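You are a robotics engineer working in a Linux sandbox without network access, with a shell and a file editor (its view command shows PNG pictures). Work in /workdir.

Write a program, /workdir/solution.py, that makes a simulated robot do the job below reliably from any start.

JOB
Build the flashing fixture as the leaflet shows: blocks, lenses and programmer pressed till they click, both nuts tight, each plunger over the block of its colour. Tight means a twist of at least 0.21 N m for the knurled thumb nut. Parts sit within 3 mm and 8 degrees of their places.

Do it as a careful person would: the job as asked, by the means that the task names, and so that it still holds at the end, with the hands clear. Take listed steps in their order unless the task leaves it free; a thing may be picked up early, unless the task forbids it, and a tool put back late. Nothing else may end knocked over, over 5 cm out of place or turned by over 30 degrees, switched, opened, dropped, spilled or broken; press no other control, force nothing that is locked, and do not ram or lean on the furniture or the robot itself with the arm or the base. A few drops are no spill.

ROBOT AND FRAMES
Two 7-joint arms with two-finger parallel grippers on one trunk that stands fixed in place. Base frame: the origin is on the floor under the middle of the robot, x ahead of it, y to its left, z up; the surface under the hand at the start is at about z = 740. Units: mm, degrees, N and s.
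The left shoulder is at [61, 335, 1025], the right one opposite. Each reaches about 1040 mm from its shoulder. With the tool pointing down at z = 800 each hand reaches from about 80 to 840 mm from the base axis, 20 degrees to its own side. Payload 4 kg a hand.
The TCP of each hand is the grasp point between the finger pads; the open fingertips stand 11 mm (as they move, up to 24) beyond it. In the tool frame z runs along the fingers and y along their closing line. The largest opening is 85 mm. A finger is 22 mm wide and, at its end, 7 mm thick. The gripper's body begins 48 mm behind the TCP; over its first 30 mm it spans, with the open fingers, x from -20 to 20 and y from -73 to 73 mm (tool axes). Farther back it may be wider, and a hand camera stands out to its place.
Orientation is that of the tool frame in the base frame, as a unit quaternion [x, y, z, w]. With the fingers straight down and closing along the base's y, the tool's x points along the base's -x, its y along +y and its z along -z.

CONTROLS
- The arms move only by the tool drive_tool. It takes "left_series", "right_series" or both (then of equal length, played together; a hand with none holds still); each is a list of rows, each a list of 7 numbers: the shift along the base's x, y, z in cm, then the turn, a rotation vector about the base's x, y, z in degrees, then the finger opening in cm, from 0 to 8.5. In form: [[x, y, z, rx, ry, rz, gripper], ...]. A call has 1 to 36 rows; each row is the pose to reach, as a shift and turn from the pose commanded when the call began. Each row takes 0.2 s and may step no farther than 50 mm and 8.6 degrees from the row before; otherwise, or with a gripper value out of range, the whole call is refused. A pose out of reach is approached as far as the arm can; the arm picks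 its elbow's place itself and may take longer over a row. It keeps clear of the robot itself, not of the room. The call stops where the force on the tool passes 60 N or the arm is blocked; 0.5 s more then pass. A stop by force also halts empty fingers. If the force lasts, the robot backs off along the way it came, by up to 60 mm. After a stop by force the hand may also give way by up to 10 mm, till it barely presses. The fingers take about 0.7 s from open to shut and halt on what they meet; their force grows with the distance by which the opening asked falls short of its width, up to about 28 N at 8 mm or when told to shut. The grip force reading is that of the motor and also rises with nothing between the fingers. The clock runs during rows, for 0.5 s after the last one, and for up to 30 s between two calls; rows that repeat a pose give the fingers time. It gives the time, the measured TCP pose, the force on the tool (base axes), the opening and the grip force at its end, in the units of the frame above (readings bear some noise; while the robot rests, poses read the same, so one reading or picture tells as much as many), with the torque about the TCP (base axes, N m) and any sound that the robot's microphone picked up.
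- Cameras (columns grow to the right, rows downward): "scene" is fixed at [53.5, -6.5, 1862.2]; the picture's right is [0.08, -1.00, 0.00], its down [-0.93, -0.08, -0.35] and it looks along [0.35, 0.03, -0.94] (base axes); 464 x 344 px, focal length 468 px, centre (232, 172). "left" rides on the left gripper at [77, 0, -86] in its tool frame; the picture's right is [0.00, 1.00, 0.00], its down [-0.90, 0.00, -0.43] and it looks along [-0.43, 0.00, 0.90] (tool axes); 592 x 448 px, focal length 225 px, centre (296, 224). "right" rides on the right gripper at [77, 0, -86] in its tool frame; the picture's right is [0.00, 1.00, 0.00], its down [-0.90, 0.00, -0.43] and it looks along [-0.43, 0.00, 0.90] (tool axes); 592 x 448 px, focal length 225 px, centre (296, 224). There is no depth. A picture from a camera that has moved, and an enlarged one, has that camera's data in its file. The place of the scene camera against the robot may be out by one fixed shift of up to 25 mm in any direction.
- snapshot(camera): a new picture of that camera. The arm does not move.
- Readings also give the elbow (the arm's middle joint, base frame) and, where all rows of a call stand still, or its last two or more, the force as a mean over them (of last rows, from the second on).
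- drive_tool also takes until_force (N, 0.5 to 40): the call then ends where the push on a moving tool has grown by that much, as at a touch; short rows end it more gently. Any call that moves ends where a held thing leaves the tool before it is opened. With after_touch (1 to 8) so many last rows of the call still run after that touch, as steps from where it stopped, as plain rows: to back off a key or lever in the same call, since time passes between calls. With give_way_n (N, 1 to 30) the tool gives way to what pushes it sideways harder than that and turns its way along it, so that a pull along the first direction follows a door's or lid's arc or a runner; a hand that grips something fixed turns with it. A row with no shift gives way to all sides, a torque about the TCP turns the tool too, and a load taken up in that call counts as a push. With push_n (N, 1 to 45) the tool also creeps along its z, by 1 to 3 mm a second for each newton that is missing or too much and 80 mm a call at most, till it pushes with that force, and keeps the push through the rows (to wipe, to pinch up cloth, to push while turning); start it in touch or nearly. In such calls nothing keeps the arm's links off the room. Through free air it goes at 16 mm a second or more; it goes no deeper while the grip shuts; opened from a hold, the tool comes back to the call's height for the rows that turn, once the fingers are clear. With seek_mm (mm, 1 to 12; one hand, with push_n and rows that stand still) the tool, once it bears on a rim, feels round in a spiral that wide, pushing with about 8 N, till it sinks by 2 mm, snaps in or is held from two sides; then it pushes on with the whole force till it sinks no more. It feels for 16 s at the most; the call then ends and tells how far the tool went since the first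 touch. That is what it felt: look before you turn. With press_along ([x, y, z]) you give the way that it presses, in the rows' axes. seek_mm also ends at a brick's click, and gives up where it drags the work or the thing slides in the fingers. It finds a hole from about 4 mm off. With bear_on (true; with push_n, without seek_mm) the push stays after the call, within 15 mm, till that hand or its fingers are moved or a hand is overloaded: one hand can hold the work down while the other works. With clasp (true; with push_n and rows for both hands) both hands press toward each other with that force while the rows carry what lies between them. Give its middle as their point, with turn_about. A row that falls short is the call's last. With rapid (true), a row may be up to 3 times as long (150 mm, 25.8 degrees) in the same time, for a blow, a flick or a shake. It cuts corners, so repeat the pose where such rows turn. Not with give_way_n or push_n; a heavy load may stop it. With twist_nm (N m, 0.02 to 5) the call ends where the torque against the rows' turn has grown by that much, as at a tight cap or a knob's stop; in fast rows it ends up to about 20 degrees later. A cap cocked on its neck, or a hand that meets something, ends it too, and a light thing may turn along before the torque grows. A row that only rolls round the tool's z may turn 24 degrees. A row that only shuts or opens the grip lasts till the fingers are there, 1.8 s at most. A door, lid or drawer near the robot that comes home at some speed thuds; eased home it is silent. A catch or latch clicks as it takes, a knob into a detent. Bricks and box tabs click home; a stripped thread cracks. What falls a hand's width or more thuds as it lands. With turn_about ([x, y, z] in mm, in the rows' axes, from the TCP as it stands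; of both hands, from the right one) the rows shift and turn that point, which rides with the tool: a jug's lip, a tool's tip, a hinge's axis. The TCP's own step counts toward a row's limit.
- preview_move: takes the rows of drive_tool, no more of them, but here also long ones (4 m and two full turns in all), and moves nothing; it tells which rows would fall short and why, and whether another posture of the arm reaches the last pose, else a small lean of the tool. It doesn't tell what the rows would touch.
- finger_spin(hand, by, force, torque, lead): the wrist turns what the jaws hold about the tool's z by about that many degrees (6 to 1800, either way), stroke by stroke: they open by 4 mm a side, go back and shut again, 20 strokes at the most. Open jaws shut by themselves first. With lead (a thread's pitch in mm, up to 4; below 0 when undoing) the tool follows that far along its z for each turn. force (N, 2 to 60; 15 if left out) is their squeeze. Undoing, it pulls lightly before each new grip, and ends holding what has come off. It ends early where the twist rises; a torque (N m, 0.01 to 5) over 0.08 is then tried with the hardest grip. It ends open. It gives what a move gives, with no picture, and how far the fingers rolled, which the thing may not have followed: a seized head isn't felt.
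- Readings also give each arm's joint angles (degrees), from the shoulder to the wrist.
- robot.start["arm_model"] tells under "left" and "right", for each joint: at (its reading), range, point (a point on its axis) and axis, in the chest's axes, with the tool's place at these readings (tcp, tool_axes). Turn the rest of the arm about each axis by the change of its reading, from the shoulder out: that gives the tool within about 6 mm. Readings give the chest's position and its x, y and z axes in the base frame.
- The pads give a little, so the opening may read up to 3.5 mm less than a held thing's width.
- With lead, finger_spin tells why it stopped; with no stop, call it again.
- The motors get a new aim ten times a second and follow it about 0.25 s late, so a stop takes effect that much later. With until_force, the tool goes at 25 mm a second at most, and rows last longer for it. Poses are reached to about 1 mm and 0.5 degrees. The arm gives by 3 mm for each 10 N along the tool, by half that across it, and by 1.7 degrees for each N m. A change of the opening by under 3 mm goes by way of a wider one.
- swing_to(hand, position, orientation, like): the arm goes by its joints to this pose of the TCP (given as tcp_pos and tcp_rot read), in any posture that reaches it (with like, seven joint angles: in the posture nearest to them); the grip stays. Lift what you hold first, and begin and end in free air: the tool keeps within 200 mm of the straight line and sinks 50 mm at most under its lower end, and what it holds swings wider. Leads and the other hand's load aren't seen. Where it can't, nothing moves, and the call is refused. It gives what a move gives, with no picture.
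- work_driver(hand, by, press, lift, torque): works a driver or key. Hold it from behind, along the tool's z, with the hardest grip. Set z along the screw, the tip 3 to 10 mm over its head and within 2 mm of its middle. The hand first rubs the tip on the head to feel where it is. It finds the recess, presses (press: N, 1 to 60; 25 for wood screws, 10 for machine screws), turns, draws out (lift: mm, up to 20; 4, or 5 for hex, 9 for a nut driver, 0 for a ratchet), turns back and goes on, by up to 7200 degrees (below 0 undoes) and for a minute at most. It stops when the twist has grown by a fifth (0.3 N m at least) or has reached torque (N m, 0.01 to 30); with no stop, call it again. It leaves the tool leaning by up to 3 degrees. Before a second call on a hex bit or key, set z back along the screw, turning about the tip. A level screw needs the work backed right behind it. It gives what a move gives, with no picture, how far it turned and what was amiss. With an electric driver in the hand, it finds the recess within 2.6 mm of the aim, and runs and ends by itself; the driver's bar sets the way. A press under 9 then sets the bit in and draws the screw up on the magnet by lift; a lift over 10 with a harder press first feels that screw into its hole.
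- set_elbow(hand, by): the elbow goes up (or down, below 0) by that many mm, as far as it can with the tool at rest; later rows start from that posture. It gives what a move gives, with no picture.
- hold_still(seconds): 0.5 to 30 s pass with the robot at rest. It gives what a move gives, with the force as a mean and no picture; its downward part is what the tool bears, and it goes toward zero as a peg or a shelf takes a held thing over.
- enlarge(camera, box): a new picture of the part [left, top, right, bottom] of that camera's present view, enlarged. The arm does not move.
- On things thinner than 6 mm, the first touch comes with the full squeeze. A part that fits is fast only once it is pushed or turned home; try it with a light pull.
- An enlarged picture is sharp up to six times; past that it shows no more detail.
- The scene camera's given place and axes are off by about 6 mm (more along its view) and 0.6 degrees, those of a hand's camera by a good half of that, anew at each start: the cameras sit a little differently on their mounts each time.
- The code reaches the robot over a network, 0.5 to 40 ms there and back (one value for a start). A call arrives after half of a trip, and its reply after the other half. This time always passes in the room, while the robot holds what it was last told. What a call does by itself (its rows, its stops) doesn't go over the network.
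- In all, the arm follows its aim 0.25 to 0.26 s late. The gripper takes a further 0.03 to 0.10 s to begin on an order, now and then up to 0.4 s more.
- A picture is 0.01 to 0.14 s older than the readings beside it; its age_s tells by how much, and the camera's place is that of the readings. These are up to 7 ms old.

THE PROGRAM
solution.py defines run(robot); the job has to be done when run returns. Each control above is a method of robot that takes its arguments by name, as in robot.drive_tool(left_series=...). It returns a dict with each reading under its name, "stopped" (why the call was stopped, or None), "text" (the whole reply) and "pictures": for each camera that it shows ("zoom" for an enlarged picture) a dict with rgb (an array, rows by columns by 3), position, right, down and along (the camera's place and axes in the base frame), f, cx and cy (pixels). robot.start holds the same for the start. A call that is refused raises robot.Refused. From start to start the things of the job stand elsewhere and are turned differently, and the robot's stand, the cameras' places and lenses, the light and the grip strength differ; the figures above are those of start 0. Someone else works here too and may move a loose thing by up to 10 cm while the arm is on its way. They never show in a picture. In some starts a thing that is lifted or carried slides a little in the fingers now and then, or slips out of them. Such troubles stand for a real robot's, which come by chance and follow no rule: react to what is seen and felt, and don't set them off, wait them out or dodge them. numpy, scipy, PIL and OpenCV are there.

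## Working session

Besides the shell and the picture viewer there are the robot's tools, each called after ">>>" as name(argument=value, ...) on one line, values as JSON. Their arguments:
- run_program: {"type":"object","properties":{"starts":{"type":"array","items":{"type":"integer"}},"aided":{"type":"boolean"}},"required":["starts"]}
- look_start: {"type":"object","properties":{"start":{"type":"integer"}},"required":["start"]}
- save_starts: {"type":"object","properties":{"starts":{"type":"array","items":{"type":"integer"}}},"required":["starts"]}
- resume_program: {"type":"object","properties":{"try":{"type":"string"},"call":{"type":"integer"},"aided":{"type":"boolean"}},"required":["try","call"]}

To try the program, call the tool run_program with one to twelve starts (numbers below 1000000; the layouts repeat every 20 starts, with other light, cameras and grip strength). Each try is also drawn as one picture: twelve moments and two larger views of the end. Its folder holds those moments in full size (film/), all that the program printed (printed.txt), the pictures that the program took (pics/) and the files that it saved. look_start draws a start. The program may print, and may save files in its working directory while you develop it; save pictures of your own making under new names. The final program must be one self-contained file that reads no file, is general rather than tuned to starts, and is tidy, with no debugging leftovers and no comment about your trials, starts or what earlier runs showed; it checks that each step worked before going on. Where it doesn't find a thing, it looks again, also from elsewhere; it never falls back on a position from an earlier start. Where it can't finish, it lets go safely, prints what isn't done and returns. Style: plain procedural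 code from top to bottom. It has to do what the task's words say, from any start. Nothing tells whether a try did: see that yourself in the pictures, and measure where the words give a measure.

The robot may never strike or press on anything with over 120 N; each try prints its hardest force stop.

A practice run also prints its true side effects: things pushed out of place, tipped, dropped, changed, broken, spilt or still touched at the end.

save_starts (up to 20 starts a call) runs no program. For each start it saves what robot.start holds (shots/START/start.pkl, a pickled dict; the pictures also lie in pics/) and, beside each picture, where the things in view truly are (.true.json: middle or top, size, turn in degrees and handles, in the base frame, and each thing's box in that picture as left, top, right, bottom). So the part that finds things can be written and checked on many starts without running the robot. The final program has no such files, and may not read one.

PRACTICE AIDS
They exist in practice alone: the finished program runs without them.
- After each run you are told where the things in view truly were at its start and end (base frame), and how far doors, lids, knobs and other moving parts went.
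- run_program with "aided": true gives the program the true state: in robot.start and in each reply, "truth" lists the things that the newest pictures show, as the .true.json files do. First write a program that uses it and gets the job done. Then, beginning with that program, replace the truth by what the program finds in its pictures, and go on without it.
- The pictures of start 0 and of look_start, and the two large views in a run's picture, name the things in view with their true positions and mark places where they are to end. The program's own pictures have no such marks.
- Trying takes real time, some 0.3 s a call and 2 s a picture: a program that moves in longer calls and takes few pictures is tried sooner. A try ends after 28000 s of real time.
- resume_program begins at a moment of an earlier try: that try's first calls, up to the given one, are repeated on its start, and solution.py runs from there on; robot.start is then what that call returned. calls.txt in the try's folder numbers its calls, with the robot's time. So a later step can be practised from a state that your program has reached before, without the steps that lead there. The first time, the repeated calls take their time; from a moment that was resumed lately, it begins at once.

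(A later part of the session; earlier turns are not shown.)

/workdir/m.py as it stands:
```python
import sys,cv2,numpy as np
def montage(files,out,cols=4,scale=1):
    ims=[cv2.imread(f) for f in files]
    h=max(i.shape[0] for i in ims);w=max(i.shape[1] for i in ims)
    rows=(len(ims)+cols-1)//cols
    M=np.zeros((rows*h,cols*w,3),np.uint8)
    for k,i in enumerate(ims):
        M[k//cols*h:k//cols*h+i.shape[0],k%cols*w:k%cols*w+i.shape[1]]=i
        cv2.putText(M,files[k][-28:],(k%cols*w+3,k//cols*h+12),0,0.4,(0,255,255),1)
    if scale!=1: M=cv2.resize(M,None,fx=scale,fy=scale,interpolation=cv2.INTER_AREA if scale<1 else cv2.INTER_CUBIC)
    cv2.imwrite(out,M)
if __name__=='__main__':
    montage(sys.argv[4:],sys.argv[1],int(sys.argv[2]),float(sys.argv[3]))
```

View /workdir/a.png

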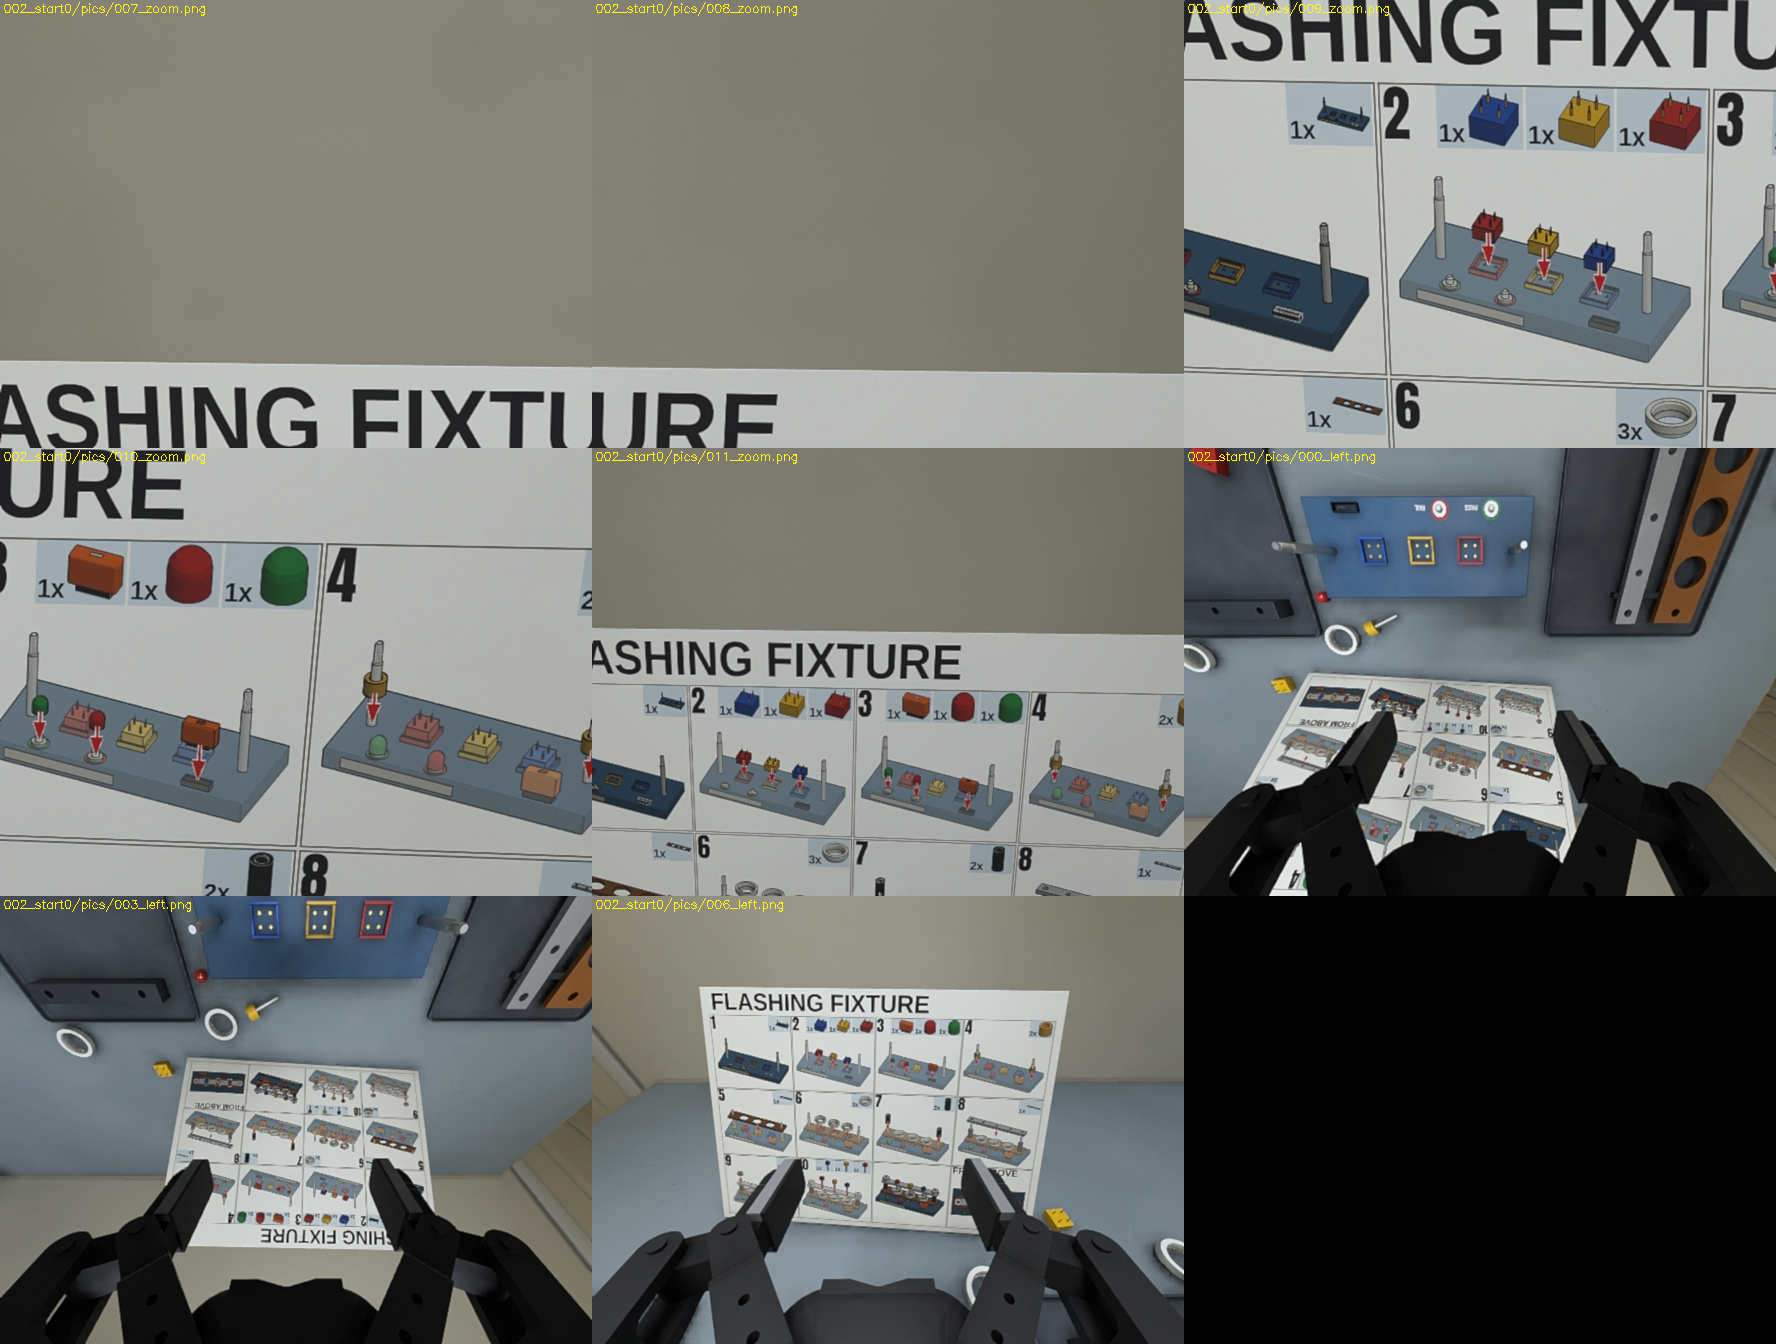

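```bash
cd /workdir; cat > solution.py <<'E'
import numpy as np, cv2
from scipy.spatial.transform import Rotation as R
def run(robot):
    Rw=R.from_euler('y',-55,degrees=True)*R.from_quat([1,0,0,0])
    r=robot.swing_to(hand='left',position=[530,0,1000],orientation=list(Rw.as_quat()))
    Rw=R.from_euler('y',-62,degrees=True)*R.from_quat([1,0,0,0])
    r=robot.swing_to(hand='left',position=[570,-10,880],orientation=list(Rw.as_quat()))
    print(r['text'])
    r=robot.snapshot(camera='left')
    for j in range(3):
      for i in range(4):
        x=95+i*100; y=10+j*80
        r=robot.enlarge(camera='left',box=[x-10,y,x+110,y+91])
E
```

```text
(no output)
```

>>> run_program(starts=[0])

```text
start 0: the program ran to its end; ended at 17 s after 15 calls; force stops 0; side effects: none; picture: runs/003_start0/film.png
truly, at the start (base frame, mm): blue fixture base middle [440.0, 30.0, 798.0], turned -90.0 degrees; brown nest plate middle [405.0, 387.0, 760.0], turned 0.0 degrees; silver bridge bar middle [405.0, 317.0, 761.0], turned 0.0 degrees; short brass bush middle [380.0, 495.0, 748.0], turned 174.0 degrees; long black sleeve middle [227.0, 119.0, 760.0], turned 140.0 degrees; short brass bush middle [292.0, 112.0, 748.0], turned 152.0 degrees; long black sleeve middle [289.0, 66.0, 760.0], turned 140.0 degrees; white nest ring middle [297.0, -96.0, 748.0], turned -105.0 degrees; red plunger middle [349.0, -319.0, 752.0], turned 75.0 degrees; white nest ring middle [562.0, -113.0, 748.0], turned 82.0 degrees; yellow plunger middle [537.0, -46.0, 748.0], turned 24.0 degrees; white nest ring middle [592.0, -360.0, 748.0], turned -139.0 degrees; blue plunger middle [260.0, -315.0, 756.0], turned 42.0 degrees; knurled thumb nut middle [232.0, -380.0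, 747.0], turned -69.0 degrees; knurled thumb nut middle [270.0, -456.0, 747.0], turned -136.0 degrees; red probe block middle [344.0, -207.0, 756.0], turned 68.0 degrees
truly, at the end (base frame, mm): blue fixture base middle [440.0, 30.0, 798.0], turned -90.0 degrees; brown nest plate middle [405.0, 387.0, 760.0], turned 0.0 degrees; silver bridge bar middle [405.0, 317.0, 761.0], turned 0.0 degrees; short brass bush middle [380.0, 495.0, 748.0], turned 174.0 degrees; long black sleeve middle [227.0, 119.0, 760.0], turned 140.0 degrees; short brass bush middle [292.0, 112.0, 748.0], turned 152.0 degrees; long black sleeve middle [289.0, 66.0, 760.0], turned 140.0 degrees; white nest ring middle [297.0, -96.0, 748.0], turned -105.0 degrees; red plunger middle [349.0, -319.0, 752.0], turned 75.0 degrees; white nest ring middle [562.0, -113.0, 748.0], turned 82.0 degrees; yellow plunger middle [537.0, -46.0, 748.0], turned 24.0 degrees; white nest ring middle [592.0, -360.0, 748.0], turned -139.0 degrees; blue plunger middle [260.0, -315.0, 756.0], turned 42.0 degrees; knurled thumb nut middle [232.0, -380.0, 747.0], turned -69.0 degrees; knurled thumb nut middle [270.0, -456.0, 747.0], turned -136.0 degrees; red probe block middle [344.0, -207.0, 756.0], turned 68.0 degrees
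clock: 16.0
left_tcp_pos: [570.3, -9.9, 880.1]
left_tcp_rot: [0.857, 0.001, 0.515, -0.002]
left_force: [-0.5, -0.2, -0.4]
left_torque: [0.02, 0.0, 0.01]
left_finger_gap: 85.1
left_grip_force: 0.0
left_joint angles: [98.3, 72.7, 74.3, 114.5, 45.5, -12.8, -120.4]
left_elbow: [14.8, -71.2, 1143.1]
right_tcp_pos: [519.5, -502.8, 1028.7]
right_tcp_rot: [-0.001, 1.0, 0.0, 0.0]
right_force: [0.5, -0.1, 0.4]
right_torque: [-0.02, 0.04, 0.01]
right_finger_gap: 85.2
right_grip_force: 0.0
right_joint angles: [7.2, 30.3, 47.5, 77.4, -22.1, 81.7, -140.5]
right_elbow: [276.5, -311.4, 1384.9]
chest position: [0.1, 0.2, 1024.7]
chest axes: [[1.0, 0.0, 0.0], [0.0, 1.0, 0.0], [0.0, 0.0, 1.0]]
```

```bash
cd /workdir; d=$(ls -d runs/* | tail -1); python3 m.py a.png 4 0.8 $d/pics/*zoom*.png  $d/pics/*left.png
```

```text
(no output)
```

View /workdir/a.png

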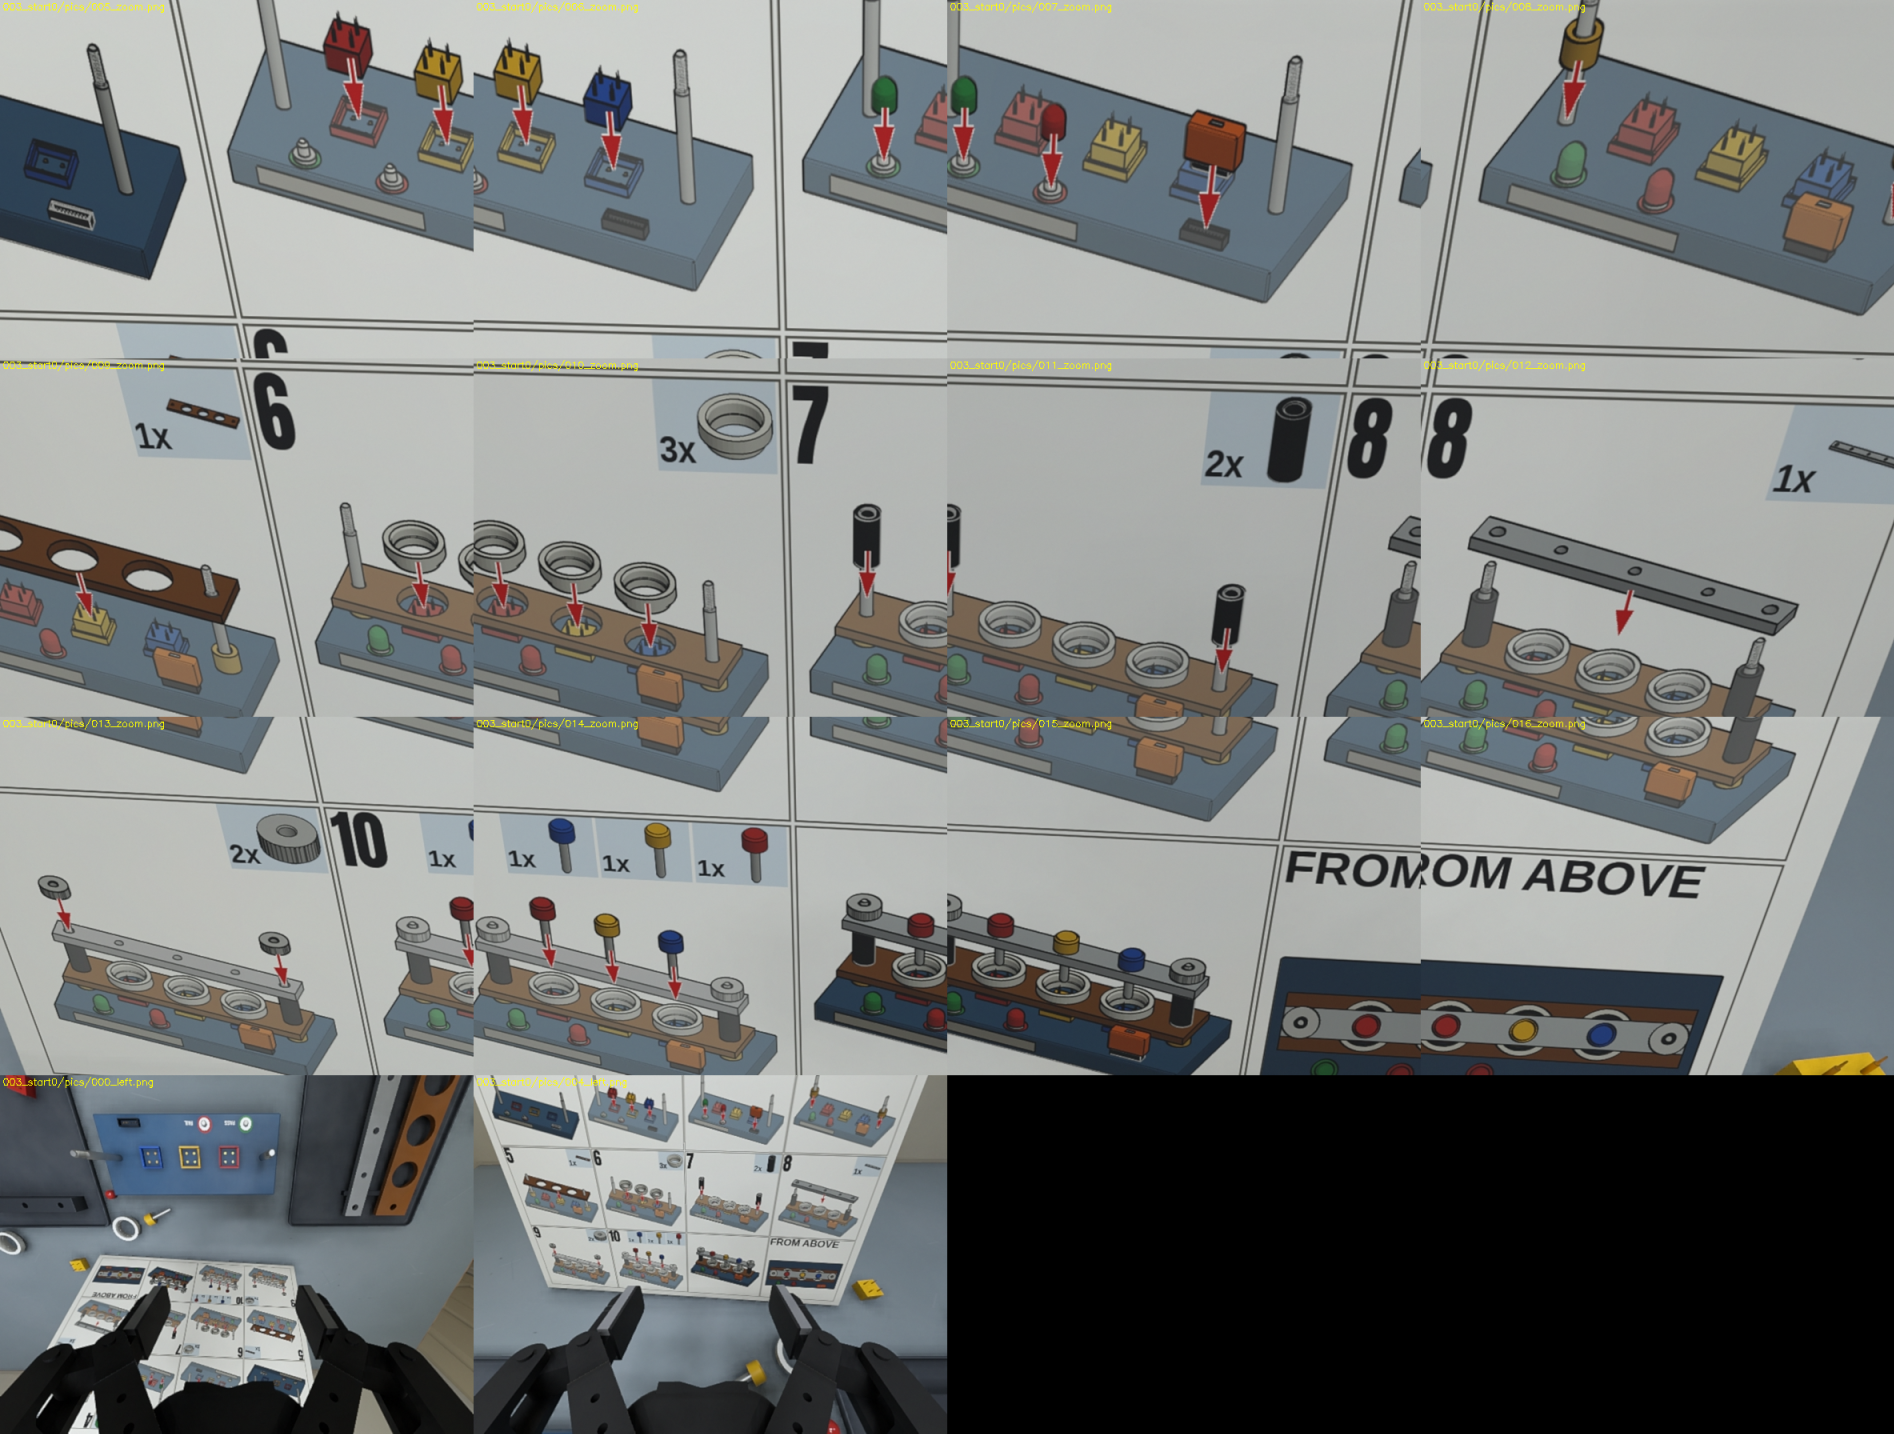

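```bash
cd /workdir; python3 - <<'E'
import pickle,numpy as np
from scipy.spatial.transform import Rotation as R
np.set_printoptions(precision=3,suppress=True,linewidth=200)
for s in range(20):
    S=pickle.load(open(f'shots/{s}/start.pkl','rb'))
    out=f'{s} '
    for h in ['left','right']:
        p=S['pictures'][h];Rt=R.from_quat(S[h+'_tcp_rot']).as_matrix()
        out+=f"{np.array(S[h+'_tcp_pos'])} {S[h+'_tcp_rot']} {(Rt.T@(p['position']-S[h+'_tcp_pos'])).round(0)} {(Rt.T@p['along']).round(2)} {p['f']} {p['rgb'].shape[:2]}|"
    p=S['pictures']['scene']
    print(out,p['f'],p['rgb'].shape[:2],p['position'],S['chest position'], S['left_joint angles'])
E
python3 m.py a.png 4 0.8 shots/{1..12}/pics/000_left.png
```

```text
0 [ 533.8  101.3 1008. ] [0.0, 1.0, 0.0, 0.0] [ 76.   1. -86.] [-0.43  0.    0.9 ] 224.7 (448, 592)|[ 519.7 -502.6 1028.8] [0.0, 1.0, 0.0, 0.0] [ 77.  -0. -86.] [-0.43  0.    0.9 ] 224.7 (448, 592)| 468.1 (344, 464) [  53.5   -6.5 1862.2] [0.1, 0.2, 1024.7] [9.7, 34.6, -29.7, 70.1, 16.6, 79.5, 142.0]
1 [ 488.2  238.4 1068.1] [0.0, 1.0, 0.0, 0.0] [ 76.  -1. -86.] [-0.43 -0.    0.9 ] 224.7 (448, 592)|[ 488.8 -237.9 1036. ] [0.0, 1.0, 0.0, 0.001] [ 77.   0. -86.] [-0.43 -0.    0.9 ] 224.7 (448, 592)| 401.9 (344, 464) [ 217.9   22.7 1828.6] [-0.0, 0.0, 1024.8] [-2.8, 19.1, -21.2, 80.6, 6.9, 81.5, 161.7]
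2 [ 376.1   17.1 1043.5] [0.0, 1.0, 0.0, 0.001] [ 75.  -0. -86.] [-0.43  0.    0.9 ] 224.7 (448, 592)|[ 425.5 -460.6 1089.7] [0.0, 1.0, 0.0, 0.0] [ 77.  -0. -85.] [-0.43  0.    0.9 ] 224.7 (448, 592)| 394.9 (344, 464) [  31.  -612.5 1589. ] [0.2, -0.1, 1024.7] [42.8, 19.2, -2.5, 83.6, 0.9, 77.2, 134.6]
3 [497.6 218.1 992.3] [0.0, 1.0, 0.0, 0.0] [ 76.   1. -86.] [-0.43  0.    0.9 ] 224.7 (448, 592)|[ 496.8 -220.  1008.8] [0.0, 1.0, 0.0, 0.0] [ 76.  -0. -85.] [-0.43  0.    0.9 ] 224.7 (448, 592)| 384.3 (344, 464) [ 107.4  -80.7 1881.8] [0.0, -0.1, 1024.9] [-17.0, 30.2, -49.4, 87.7, 23.5, 73.0, 144.5]
4 [ 505.4  200.  1050. ] [0.0, 1.0, 0.0, 0.0] [ 76.  -0. -86.] [-0.43 -0.    0.9 ] 224.7 (448, 592)|[ 513.6 -177.1 1023.4] [0.0, 1.0, 0.0, 0.0] [ 77.  -1. -86.] [-0.43 -0.    0.9 ] 224.7 (448, 592)| 356.3 (344, 464) [ 175.9  933.8 1390. ] [-0.1, 0.0, 1025.1] [-13.3, 28.9, -49.0, 77.6, 21.6, 83.0, 145.3]
5 [ 414.4  199.2 1092.6] [0.0, 1.0, 0.0, 0.0] [ 75.  -0. -86.] [-0.43  0.    0.9 ] 224.7 (448, 592)|[ 501.3 -210.4 1020.6] [0.0, 1.0, 0.0, 0.001] [ 77.  -1. -86.] [-0.43  0.    0.9 ] 224.7 (448, 592)| 345.7 (344, 464) [  31.9  -35.6 1817.4] [0.1, -0.1, 1024.9] [-4.7, 11.1, -30.6, 87.2, 5.7, 83.3, 153.8]
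6 [ 452.6  301.2 1042.5] [-0.001, 1.0, 0.0, 0.001] [ 78.   0. -86.] [-0.43  0.    0.9 ] 224.7 (448, 592)|[ 502.2 -207.3 1017.1] [0.0, 1.0, 0.0, 0.0] [ 76.   0. -85.] [-0.43  0.    0.9 ] 224.7 (448, 592)| 392.8 (344, 464) [ 192.6   51.3 1827.6] [0.1, 0.0, 1024.7] [-43.4, 27.2, -71.8, 91.5, 26.2, 80.3, 149.0]
7 [ 473.8  265.8 1005.1] [0.0, 1.0, 0.0, 0.0] [ 77.  -1. -86.] [-0.43  0.    0.9 ] 224.7 (448, 592)|[ 527.4 -129.8 1016.5] [-0.001, 1.0, 0.001, 0.0] [ 77.   0. -85.] [-0.43  0.    0.9 ] 224.7 (448, 592)| 472.6 (344, 464) [ 174.2  390.8 2145.7] [0.1, 0.1, 1024.8] [-22.2, 23.1, -44.0, 92.4, 16.7, 71.3, 155.1]
8 [ 525.1  139.5 1014.7] [0.0, 1.0, 0.0, 0.0] [ 77.  -1. -86.] [-0.43 -0.    0.9 ] 224.7 (448, 592)|[ 509.7 -364.9  999.1] [0.0, 1.0, 0.0, 0.001] [ 77.   0. -86.] [-0.43 -0.    0.9 ] 224.7 (448, 592)| 335.5 (344, 464) [ 237.4  767.1 1455.7] [-0.0, -0.1, 1024.7] [-0.1, 33.2, -39.5, 74.5, 20.8, 79.5, 141.5]
9 [ 494.9  224.7 1042.1] [0.0, 1.0, 0.0, 0.0] [ 76.  -1. -86.] [-0.43  0.    0.9 ] 224.7 (448, 592)|[ 508.6 -191.5 1006.8] [0.0, 1.0, 0.0, 0.0] [ 77.  -0. -85.] [-0.43  0.    0.9 ] 224.7 (448, 592)| 364.3 (344, 464) [ 169.5  -76.5 1771.5] [0.0, 0.1, 1024.6] [-4.5, 21.8, -26.5, 82.5, 9.7, 77.9, 157.6]
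10 [ 455.9  295.8 1095.1] [0.0, 1.0, 0.0, 0.0] [ 76.   1. -86.] [-0.43  0.    0.9 ] 224.7 (448, 592)|[ 515.5 -172.1  986.2] [0.0, 1.0, 0.0, 0.0] [ 77.  -0. -86.] [-0.43  0.    0.9 ] 224.7 (448, 592)| 390.5 (344, 464) [   2.8 -343.7 1713.5] [-0.1, -0.1, 1024.6] [-33.2, 18.4, -53.1, 83.0, 14.6, 85.8, 160.4]
11 [ 489.2  236.6 1003.5] [0.0, 1.0, 0.0, 0.0] [ 77.  -1. -86.] [-0.43  0.    0.9 ] 224.7 (448, 592)|[ 442.4 -124.9 1096. ] [0.0, 1.0, 0.0, 0.0] [ 77.   0. -86.] [-0.43  0.    0.9 ] 224.7 (448, 592)| 441.0 (344, 464) [ 155.1   71.1 1785.5] [-0.0, 0.1, 1024.8] [-9.7, 23.2, -31.7, 89.1, 12.6, 71.2, 156.0]
12 [ 375.1   30.1 1053.9] [0.0, 1.0, 0.0, 0.0] [ 78.  -0. -86.] [-0.43 -0.    0.9 ] 224.7 (448, 592)|[ 562.  -363.9  997.8] [0.0, 1.0, 0.0, 0.0] [ 77.   0. -86.] [-0.43  0.    0.9 ] 224.7 (448, 592)| 398.5 (344, 464) [ 104.8  770.6 1518.8] [-0.0, 0.1, 1024.9] [25.7, 19.5, -25.2, 83.3, 8.3, 79.0, 128.7]
13 [ 444.7  116.8 1035. ] [0.0, 1.0, 0.0, 0.0] [ 78.  -0. -86.] [-0.43  0.    0.9 ] 224.7 (448, 592)|[ 456.6 -295.1 1085.7] [0.0, 1.0, 0.0, 0.0] [ 77.   1. -85.] [-0.43  0.    0.9 ] 224.7 (448, 592)| 472.6 (344, 464) [-213.9 1297.  1804. ] [-0.1, -0.0, 1024.7] [7.4, 21.8, -31.2, 84.9, 11.4, 76.5, 140.5]
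14 [ 513.9  176.6 1003.6] [0.0, 1.0, 0.0, 0.0] [ 78.   1. -86.] [-0.43  0.    0.9 ] 224.7 (448, 592)|[ 415.2 -197.4 1077.3] [0.0, 1.0, 0.0, 0.0] [ 76.   0. -86.] [-0.43  0.    0.9 ] 224.7 (448, 592)| 472.6 (344, 464) [  -6.4   99.7 2150.7] [0.1, -0.1, 1024.9] [-10.2, 33.2, -49.1, 80.8, 25.1, 77.3, 140.3]
15 [ 434.5  149.7 1076.8] [0.0, 1.0, 0.0, 0.0] [ 78.   0. -86.] [-0.43  0.    0.9 ] 224.7 (448, 592)|[ 501.5 -209.2 1020.8] [0.0, 1.0, 0.0, 0.001] [ 76.   0. -86.] [-0.43  0.    0.9 ] 224.7 (448, 592)| 472.6 (344, 464) [  64.    29.2 2188.7] [0.0, -0.2, 1024.8] [3.6, 16.9, -30.2, 83.1, 8.5, 82.2, 146.1]
16 [ 487.8  239.3 1015. ] [-0.001, 1.0, 0.0, 0.0] [ 75.   1. -86.] [-0.43 -0.    0.9 ] 224.7 (448, 592)|[ 482.5 -250.4 1071.4] [0.0, 1.0, 0.0, 0.001] [ 77.  -1. -85.] [-0.43 -0.    0.9 ] 224.7 (448, 592)| 402.8 (344, 464) [ 192.4   12.7 1806.4] [-0.0, -0.0, 1024.8] [-8.7, 22.0, -29.5, 88.1, 11.1, 72.8, 157.7]
17 [ 541.5   47.5 1078.9] [0.0, 1.0, 0.0, 0.0] [ 78.  -1. -86.] [-0.43  0.    0.9 ] 224.7 (448, 592)|[ 508.5 -366.9  992.4] [-0.001, 1.0, 0.0, 0.001] [ 77.   0. -86.] [-0.43  0.    0.9 ] 224.7 (448, 592)| 423.6 (344, 464) [  95.1 -725.  1349.9] [0.1, -0.1, 1024.7] [23.2, 36.7, -16.9, 50.1, 10.0, 94.4, 143.9]
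18 [ 543.1    4.4 1063.8] [0.0, 1.0, 0.0, 0.0] [ 76.  -1. -86.] [-0.43  0.    0.9 ] 224.7 (448, 592)|[ 521.1 -493.7  999.6] [-0.001, 1.0, 0.0, 0.001] [ 77.   0. -86.] [-0.43 -0.    0.9 ] 224.7 (448, 592)| 419.0 (344, 464) [  99.6 -286.7 2143. ] [0.1, 0.1, 1024.9] [25.5, 41.6, -22.9, 44.9, 15.0, 95.6, 138.5]
19 [ 441.9  127.4 1048.2] [0.0, 1.0, 0.0, 0.0] [ 78.   0. -86.] [-0.43 -0.    0.9 ] 224.7 (448, 592)|[ 462.1 -286.3 1076.5] [0.0, 1.0, 0.0, 0.001] [ 77.   0. -85.] [-0.43 -0.    0.9 ] 224.7 (448, 592)| 397.5 (344, 464) [  53.7  840.1 1392.1] [0.0, -0.1, 1024.7] [-1.1, 22.6, -42.8, 84.2, 15.4, 79.2, 137.6]
```

View /workdir/a.png

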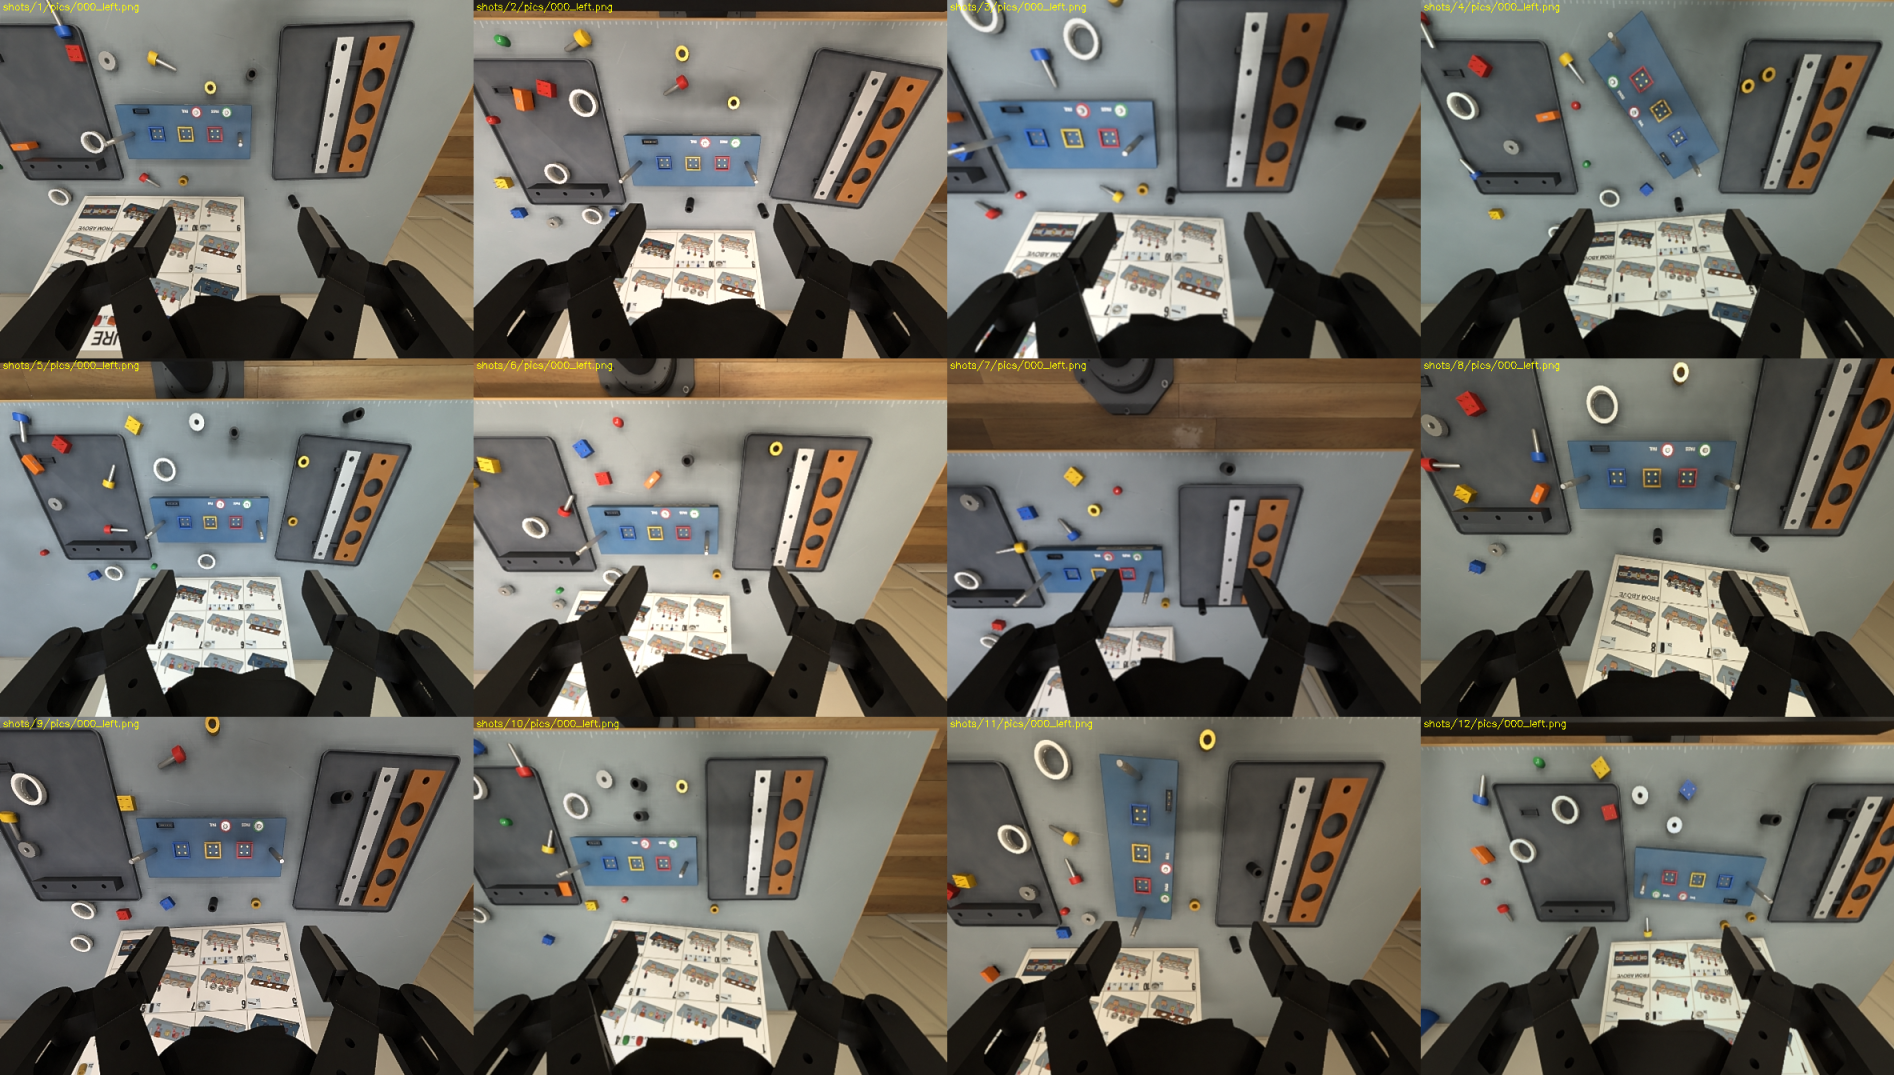

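```bash
cd /workdir; mkdir -p dev; cat > dev/x0.py <<'E'
import numpy as np, cv2, pickle, time
from scipy.spatial.transform import Rotation as Rot
np.set_printoptions(precision=2,suppress=True,linewidth=200)
S={}
def begin(robot):
    S['robot']=robot; S['r']=robot.start; S['gap']={h:min(85,robot.start[h+'_finger_gap']) for h in ('left','right')}; S['pics']=[]
def call(name,**kw):
    r=getattr(S['robot'],name)(**kw)
    if 'left_tcp_pos' in r: S['r']=r
    return r
def pose(h): return np.array(S['r'][h+'_tcp_pos'],float), Rot.from_quat(S['r'][h+'_tcp_rot'])
def down(yaw,pitch=0):
    return Rot.from_euler('z',yaw,degrees=True)*Rot.from_euler('y',pitch,degrees=True)*Rot.from_quat([0,1,0,0])
def move(h,p=None,R=None,gap=None,step=40,astep=8,hold=0,**kw):
    p0,R0=pose(h)
    if p is None: p=p0
    if R is None: R=R0
    if gap is not None: S['gap'][h]=gap
    d=np.array(p,float)-p0; w=(R*R0.inv()).as_rotvec(degrees=True)
    n=int(max(1,np.ceil(np.linalg.norm(d)/step),np.ceil(np.linalg.norm(w)/astep)))
    rows=[[*(d*min(i,n)/n/10),*(w*min(i,n)/n),S['gap'][h]/10] for i in range(1,n+1+hold)]
    return call('drive_tool',**{h+'_series':[[float(v) for v in r] for r in rows[:36]]},**kw)
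def proj(p,X):
    d=np.array(X,float)-p['position']; z=d@p['along']
    return np.stack([p['cx']+p['f']*(d@p['right'])/z,p['cy']+p['f']*(d@p['down'])/z],-1)
def keep(h,r,name):
    p=dict(list(r['pictures'].values())[0]); p['tcp']=r[h+'_tcp_pos']; p['rot']=r[h+'_tcp_rot']; p['name']=name; p['truth']=r.get('truth'); p['hand']=h; p['gap']=r[h+'_finger_gap']
    S['pics'].append(p); cv2.imwrite(name+'.png',p['rgb'][:,:,::-1]); return p
def snap(h,name): return keep(h,call('snapshot',camera=h),name)
def zoom(h,X,size,name):
    t,R=pose(h); M=R.as_matrix()
    c=dict(position=t+M@[77,0,-86],right=M@[0,1,0],down=M@[-.9026,0,-.4305],along=M@[-.4305,0,.9026],f=224.7,cx=296,cy=224)
    u,v=proj(c,X); z=(np.array(X)-c['position'])@c['along']
    w=max(size*224.7/z,592/6); hh=w*448/592
    u=np.clip(u,w/2,592-w/2); v=np.clip(v,hh/2,448-hh/2)
    return keep(h,call('enlarge',camera=h,box=[float(u-w/2),float(v-hh/2),float(u+w/2),float(v+hh/2)]),name)
def dump(): pickle.dump(S['pics'],open('pics.pkl','wb'))
def brief(h,tag=''):
    r=S['r']; print(tag,r['clock'],r[h+'_tcp_pos'],'F',r[h+'_force'],'T',r[h+'_torque'],'gap',r[h+'_finger_gap'],r[h+'_grip_force'],r['stopped'],[ (k,v) for k,v in r.items() if not k.startswith(('left_','right_','chest')) and k not in ('clock','stopped','text','pictures','truth','arm_model')])
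E
cat dev/x0.py > solution.py; cat >> solution.py <<'E'
def run(robot):
    begin(robot)
    h='left'
    move(h,[500,100,1000],down(0))
    for name,X,sz in [('sock',[440,30,762],60),('sockr',[440,90,762],60),('lensseat',[398,105,762],60),('hdr',[398,-55,762],60),('bush',[292,112,748],40),('sleeve',[289,66,760],60),('blue',[275,-7,752],50),('green',[225,-35,750],60),('ring',[297,-96,750],70)]:
        X=np.array(X,float)
        move(h,[X[0]+77,X[1],880],down(0)); brief(h,name)
        zoom(h,X,sz,name+'_top')
        move(h,[X[0]-10,X[1],880],down(0,0)); brief(h,name)
        zoom(h,X,sz,name+'_obl')
    move(h,[500,200,1000],down(0))
    h='right'
    for name,X,sz in [('prog',[474,-425,755],60),('redl',[512,-115,750],60),('plung',[349,-319,752],70),('nut',[270,-456,747],50),('rack',[510,-260,760],160),('hold',[270,-320,750],70)]:
        X=np.array(X,float)
        move(h,[X[0]+77,X[1],880],down(0)); brief(h,name)
        zoom(h,X,sz,name+'_top')
        move(h,[X[0]-40,X[1],820],down(0,0)); brief(h,name)
        zoom(h,X,sz,name+'_obl')
        move(h,[X[0]-40,X[1],880],down(0,0))
    for p in S['pics']: print(p['name'],[(t['name'],t['centre'],t['size'],t['yaw'],t['tilt']) for t in p['truth']][:4])
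    dump()
E
```

```text
(no output)
```

>>> run_program(starts=[0], aided=true)

```text
start 0: the program crashed; ended at 2 s after 3 calls; force stops 0; side effects: none; picture: runs/004_start0/film.png
truly, at the start (base frame, mm): blue fixture base middle [440.0, 30.0, 798.0], turned -90.0 degrees; brown nest plate middle [405.0, 387.0, 760.0], turned 0.0 degrees; silver bridge bar middle [405.0, 317.0, 761.0], turned 0.0 degrees; short brass bush middle [380.0, 495.0, 748.0], turned 174.0 degrees; long black sleeve middle [227.0, 119.0, 760.0], turned 140.0 degrees; short brass bush middle [292.0, 112.0, 748.0], turned 152.0 degrees; long black sleeve middle [289.0, 66.0, 760.0], turned 140.0 degrees; white nest ring middle [297.0, -96.0, 748.0], turned -105.0 degrees; red plunger middle [349.0, -319.0, 752.0], turned 75.0 degrees; white nest ring middle [562.0, -113.0, 748.0], turned 82.0 degrees; yellow plunger middle [537.0, -46.0, 748.0], turned 24.0 degrees; white nest ring middle [592.0, -360.0, 748.0], turned -139.0 degrees; blue plunger middle [260.0, -315.0, 756.0], turned 42.0 degrees; knurled thumb nut middle [232.0, -380.0, 747.0], turned -69.0 degrees; knurled thumb nut middle [270.0, -456.0, 747.0], turned -136.0 degrees; red probe block middle [344.0, -207.0, 756.0], turned 68.0 degrees
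truly, at the end (base frame, mm): blue fixture base middle [440.0, 30.0, 798.0], turned -90.0 degrees; brown nest plate middle [405.0, 387.0, 760.0], turned 0.0 degrees; silver bridge bar middle [405.0, 317.0, 761.0], turned 0.0 degrees; long black sleeve middle [227.0, 119.0, 760.0], turned 140.0 degrees; short brass bush middle [292.0, 112.0, 748.0], turned 152.0 degrees; long black sleeve middle [289.0, 66.0, 760.0], turned 140.0 degrees; white nest ring middle [297.0, -96.0, 748.0], turned -105.0 degrees; red plunger middle [349.0, -319.0, 752.0], turned 75.0 degrees; white nest ring middle [562.0, -113.0, 748.0], turned 82.0 degrees; yellow plunger middle [537.0, -46.0, 748.0], turned 24.0 degrees; white nest ring middle [592.0, -360.0, 748.0], turned -139.0 degrees; blue plunger middle [260.0, -315.0, 756.0], turned 42.0 degrees; knurled thumb nut middle [232.0, -380.0, 747.0], turned -69.0 degrees; knurled thumb nut middle [270.0, -456.0, 747.0], turned -136.0 degrees; red probe block middle [344.0, -207.0, 756.0], turned 68.0 degrees; yellow probe block middle [644.0, -238.0, 752.0], turned 7.0 degrees
sock 2.3 [516.6, 28.5, 880.3] F [0.3, -0.4, 0.5] T [0.04, 0.01, 0.0] gap 85.1 0.1 None [("left joints allow a turn about the tool's z of", [70.0, -360.0])]
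Traceback (most recent call last):
  File "solution.py", line 47, in run
    zoom(h,X,sz,name+'_top')
    ~~~~^^^^^^^^^^^^^^^^^^^^
  File "solution.py", line 36, in zoom
    return keep(h,call('enlarge',camera=h,box=[float(u-w/2),float(v-hh/2),float(u+w/2),float(v+hh/2)]),name)
  File "solution.py", line 27, in keep
    p=dict(list(r['pictures'].values())[0]); p['tcp']=r[h+'_tcp_pos']; p['rot']=r[h+'_tcp_rot']; p['name']=name; p['truth']=r.get('truth'); p['hand']=h; p['gap']=r[h+'_finger_gap']
                                                      ~^^^^^^^^^^^^^^
KeyError: 'left_tcp_pos'
```

```bash
cd /workdir; d=$(ls -d runs/* | tail -1); ls $d; head -32 $d/printed.txt; python3 m.py a.png 5 0.66 $d/*_top.png; python3 m.py b.png 5 0.66 $d/*_obl.png
```

```text
calls.txt
film
film.png
pics
printed.txt
solution.py
sock 2.3 [516.6, 28.5, 880.3] F [0.3, -0.4, 0.5] T [0.04, 0.01, 0.0] gap 85.1 0.1 None [("left joints allow a turn about the tool's z of", [70.0, -360.0])]
Traceback (most recent call last):
  File "solution.py", line 47, in run
    zoom(h,X,sz,name+'_top')
    ~~~~^^^^^^^^^^^^^^^^^^^^
  File "solution.py", line 36, in zoom
    return keep(h,call('enlarge',camera=h,box=[float(u-w/2),float(v-hh/2),float(u+w/2),float(v+hh/2)]),name)
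  File "solution.py", line 27, in keep
    p=dict(list(r['pictures'].values())[0]); p['tcp']=r[h+'_tcp_pos']; p['rot']=r[h+'_tcp_rot']; p['name']=name; p['truth']=r.get('truth'); p['hand']=h; p['gap']=r[h+'_finger_gap']
                                                      ~^^^^^^^^^^^^^^
KeyError: 'left_tcp_pos'[ WARN:0@0.007] global loadsave.cpp:275 findDecoder imread_('runs/004_start0/*_top.png'): can't open/read file: check file path/integrity
Traceback (most recent call last):
  File "/workdir/m.py", line 13, in <module>
    montage(sys.argv[4:],sys.argv[1],int(sys.argv[2]),float(sys.argv[3]))
    ~~~~~~~^^^^^^^^^^^^^^^^^^^^^^^^^^^^^^^^^^^^^^^^^^^^^^^^^^^^^^^^^^^^^^
  File "/workdir/m.py", line 4, in montage
    h=max(i.shape[0] for i in ims);w=max(i.shape[1] for i in ims)
  File "/workdir/m.py", line 4, in <genexpr>
    h=max(i.shape[0] for i in ims);w=max(i.shape[1] for i in ims)
          ^^^^^^^
AttributeError: 'NoneType' object has no attribute 'shape'
[ WARN:0@0.007] global loadsave.cpp:275 findDecoder imread_('runs/004_start0/*_obl.png'): can't open/read file: check file path/integrity
Traceback (most recent call last):
  File "/workdir/m.py", line 13, in <module>
    montage(sys.argv[4:],sys.argv[1],int(sys.argv[2]),float(sys.argv[3]))
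    ~~~~~~~^^^^^^^^^^^^^^^^^^^^^^^^^^^^^^^^^^^^^^^^^^^^^^^^^^^^^^^^^^^^^^
  File "/workdir/m.py", line 4, in montage
    h=max(i.shape[0] for i in ims);w=max(i.shape[1] for i in ims)
  File "/workdir/m.py", line 4, in <genexpr>
    h=max(i.shape[0] for i in ims);w=max(i.shape[1] for i in ims)
          ^^^^^^^
AttributeError: 'NoneType' object has no attribute 'shape'
```

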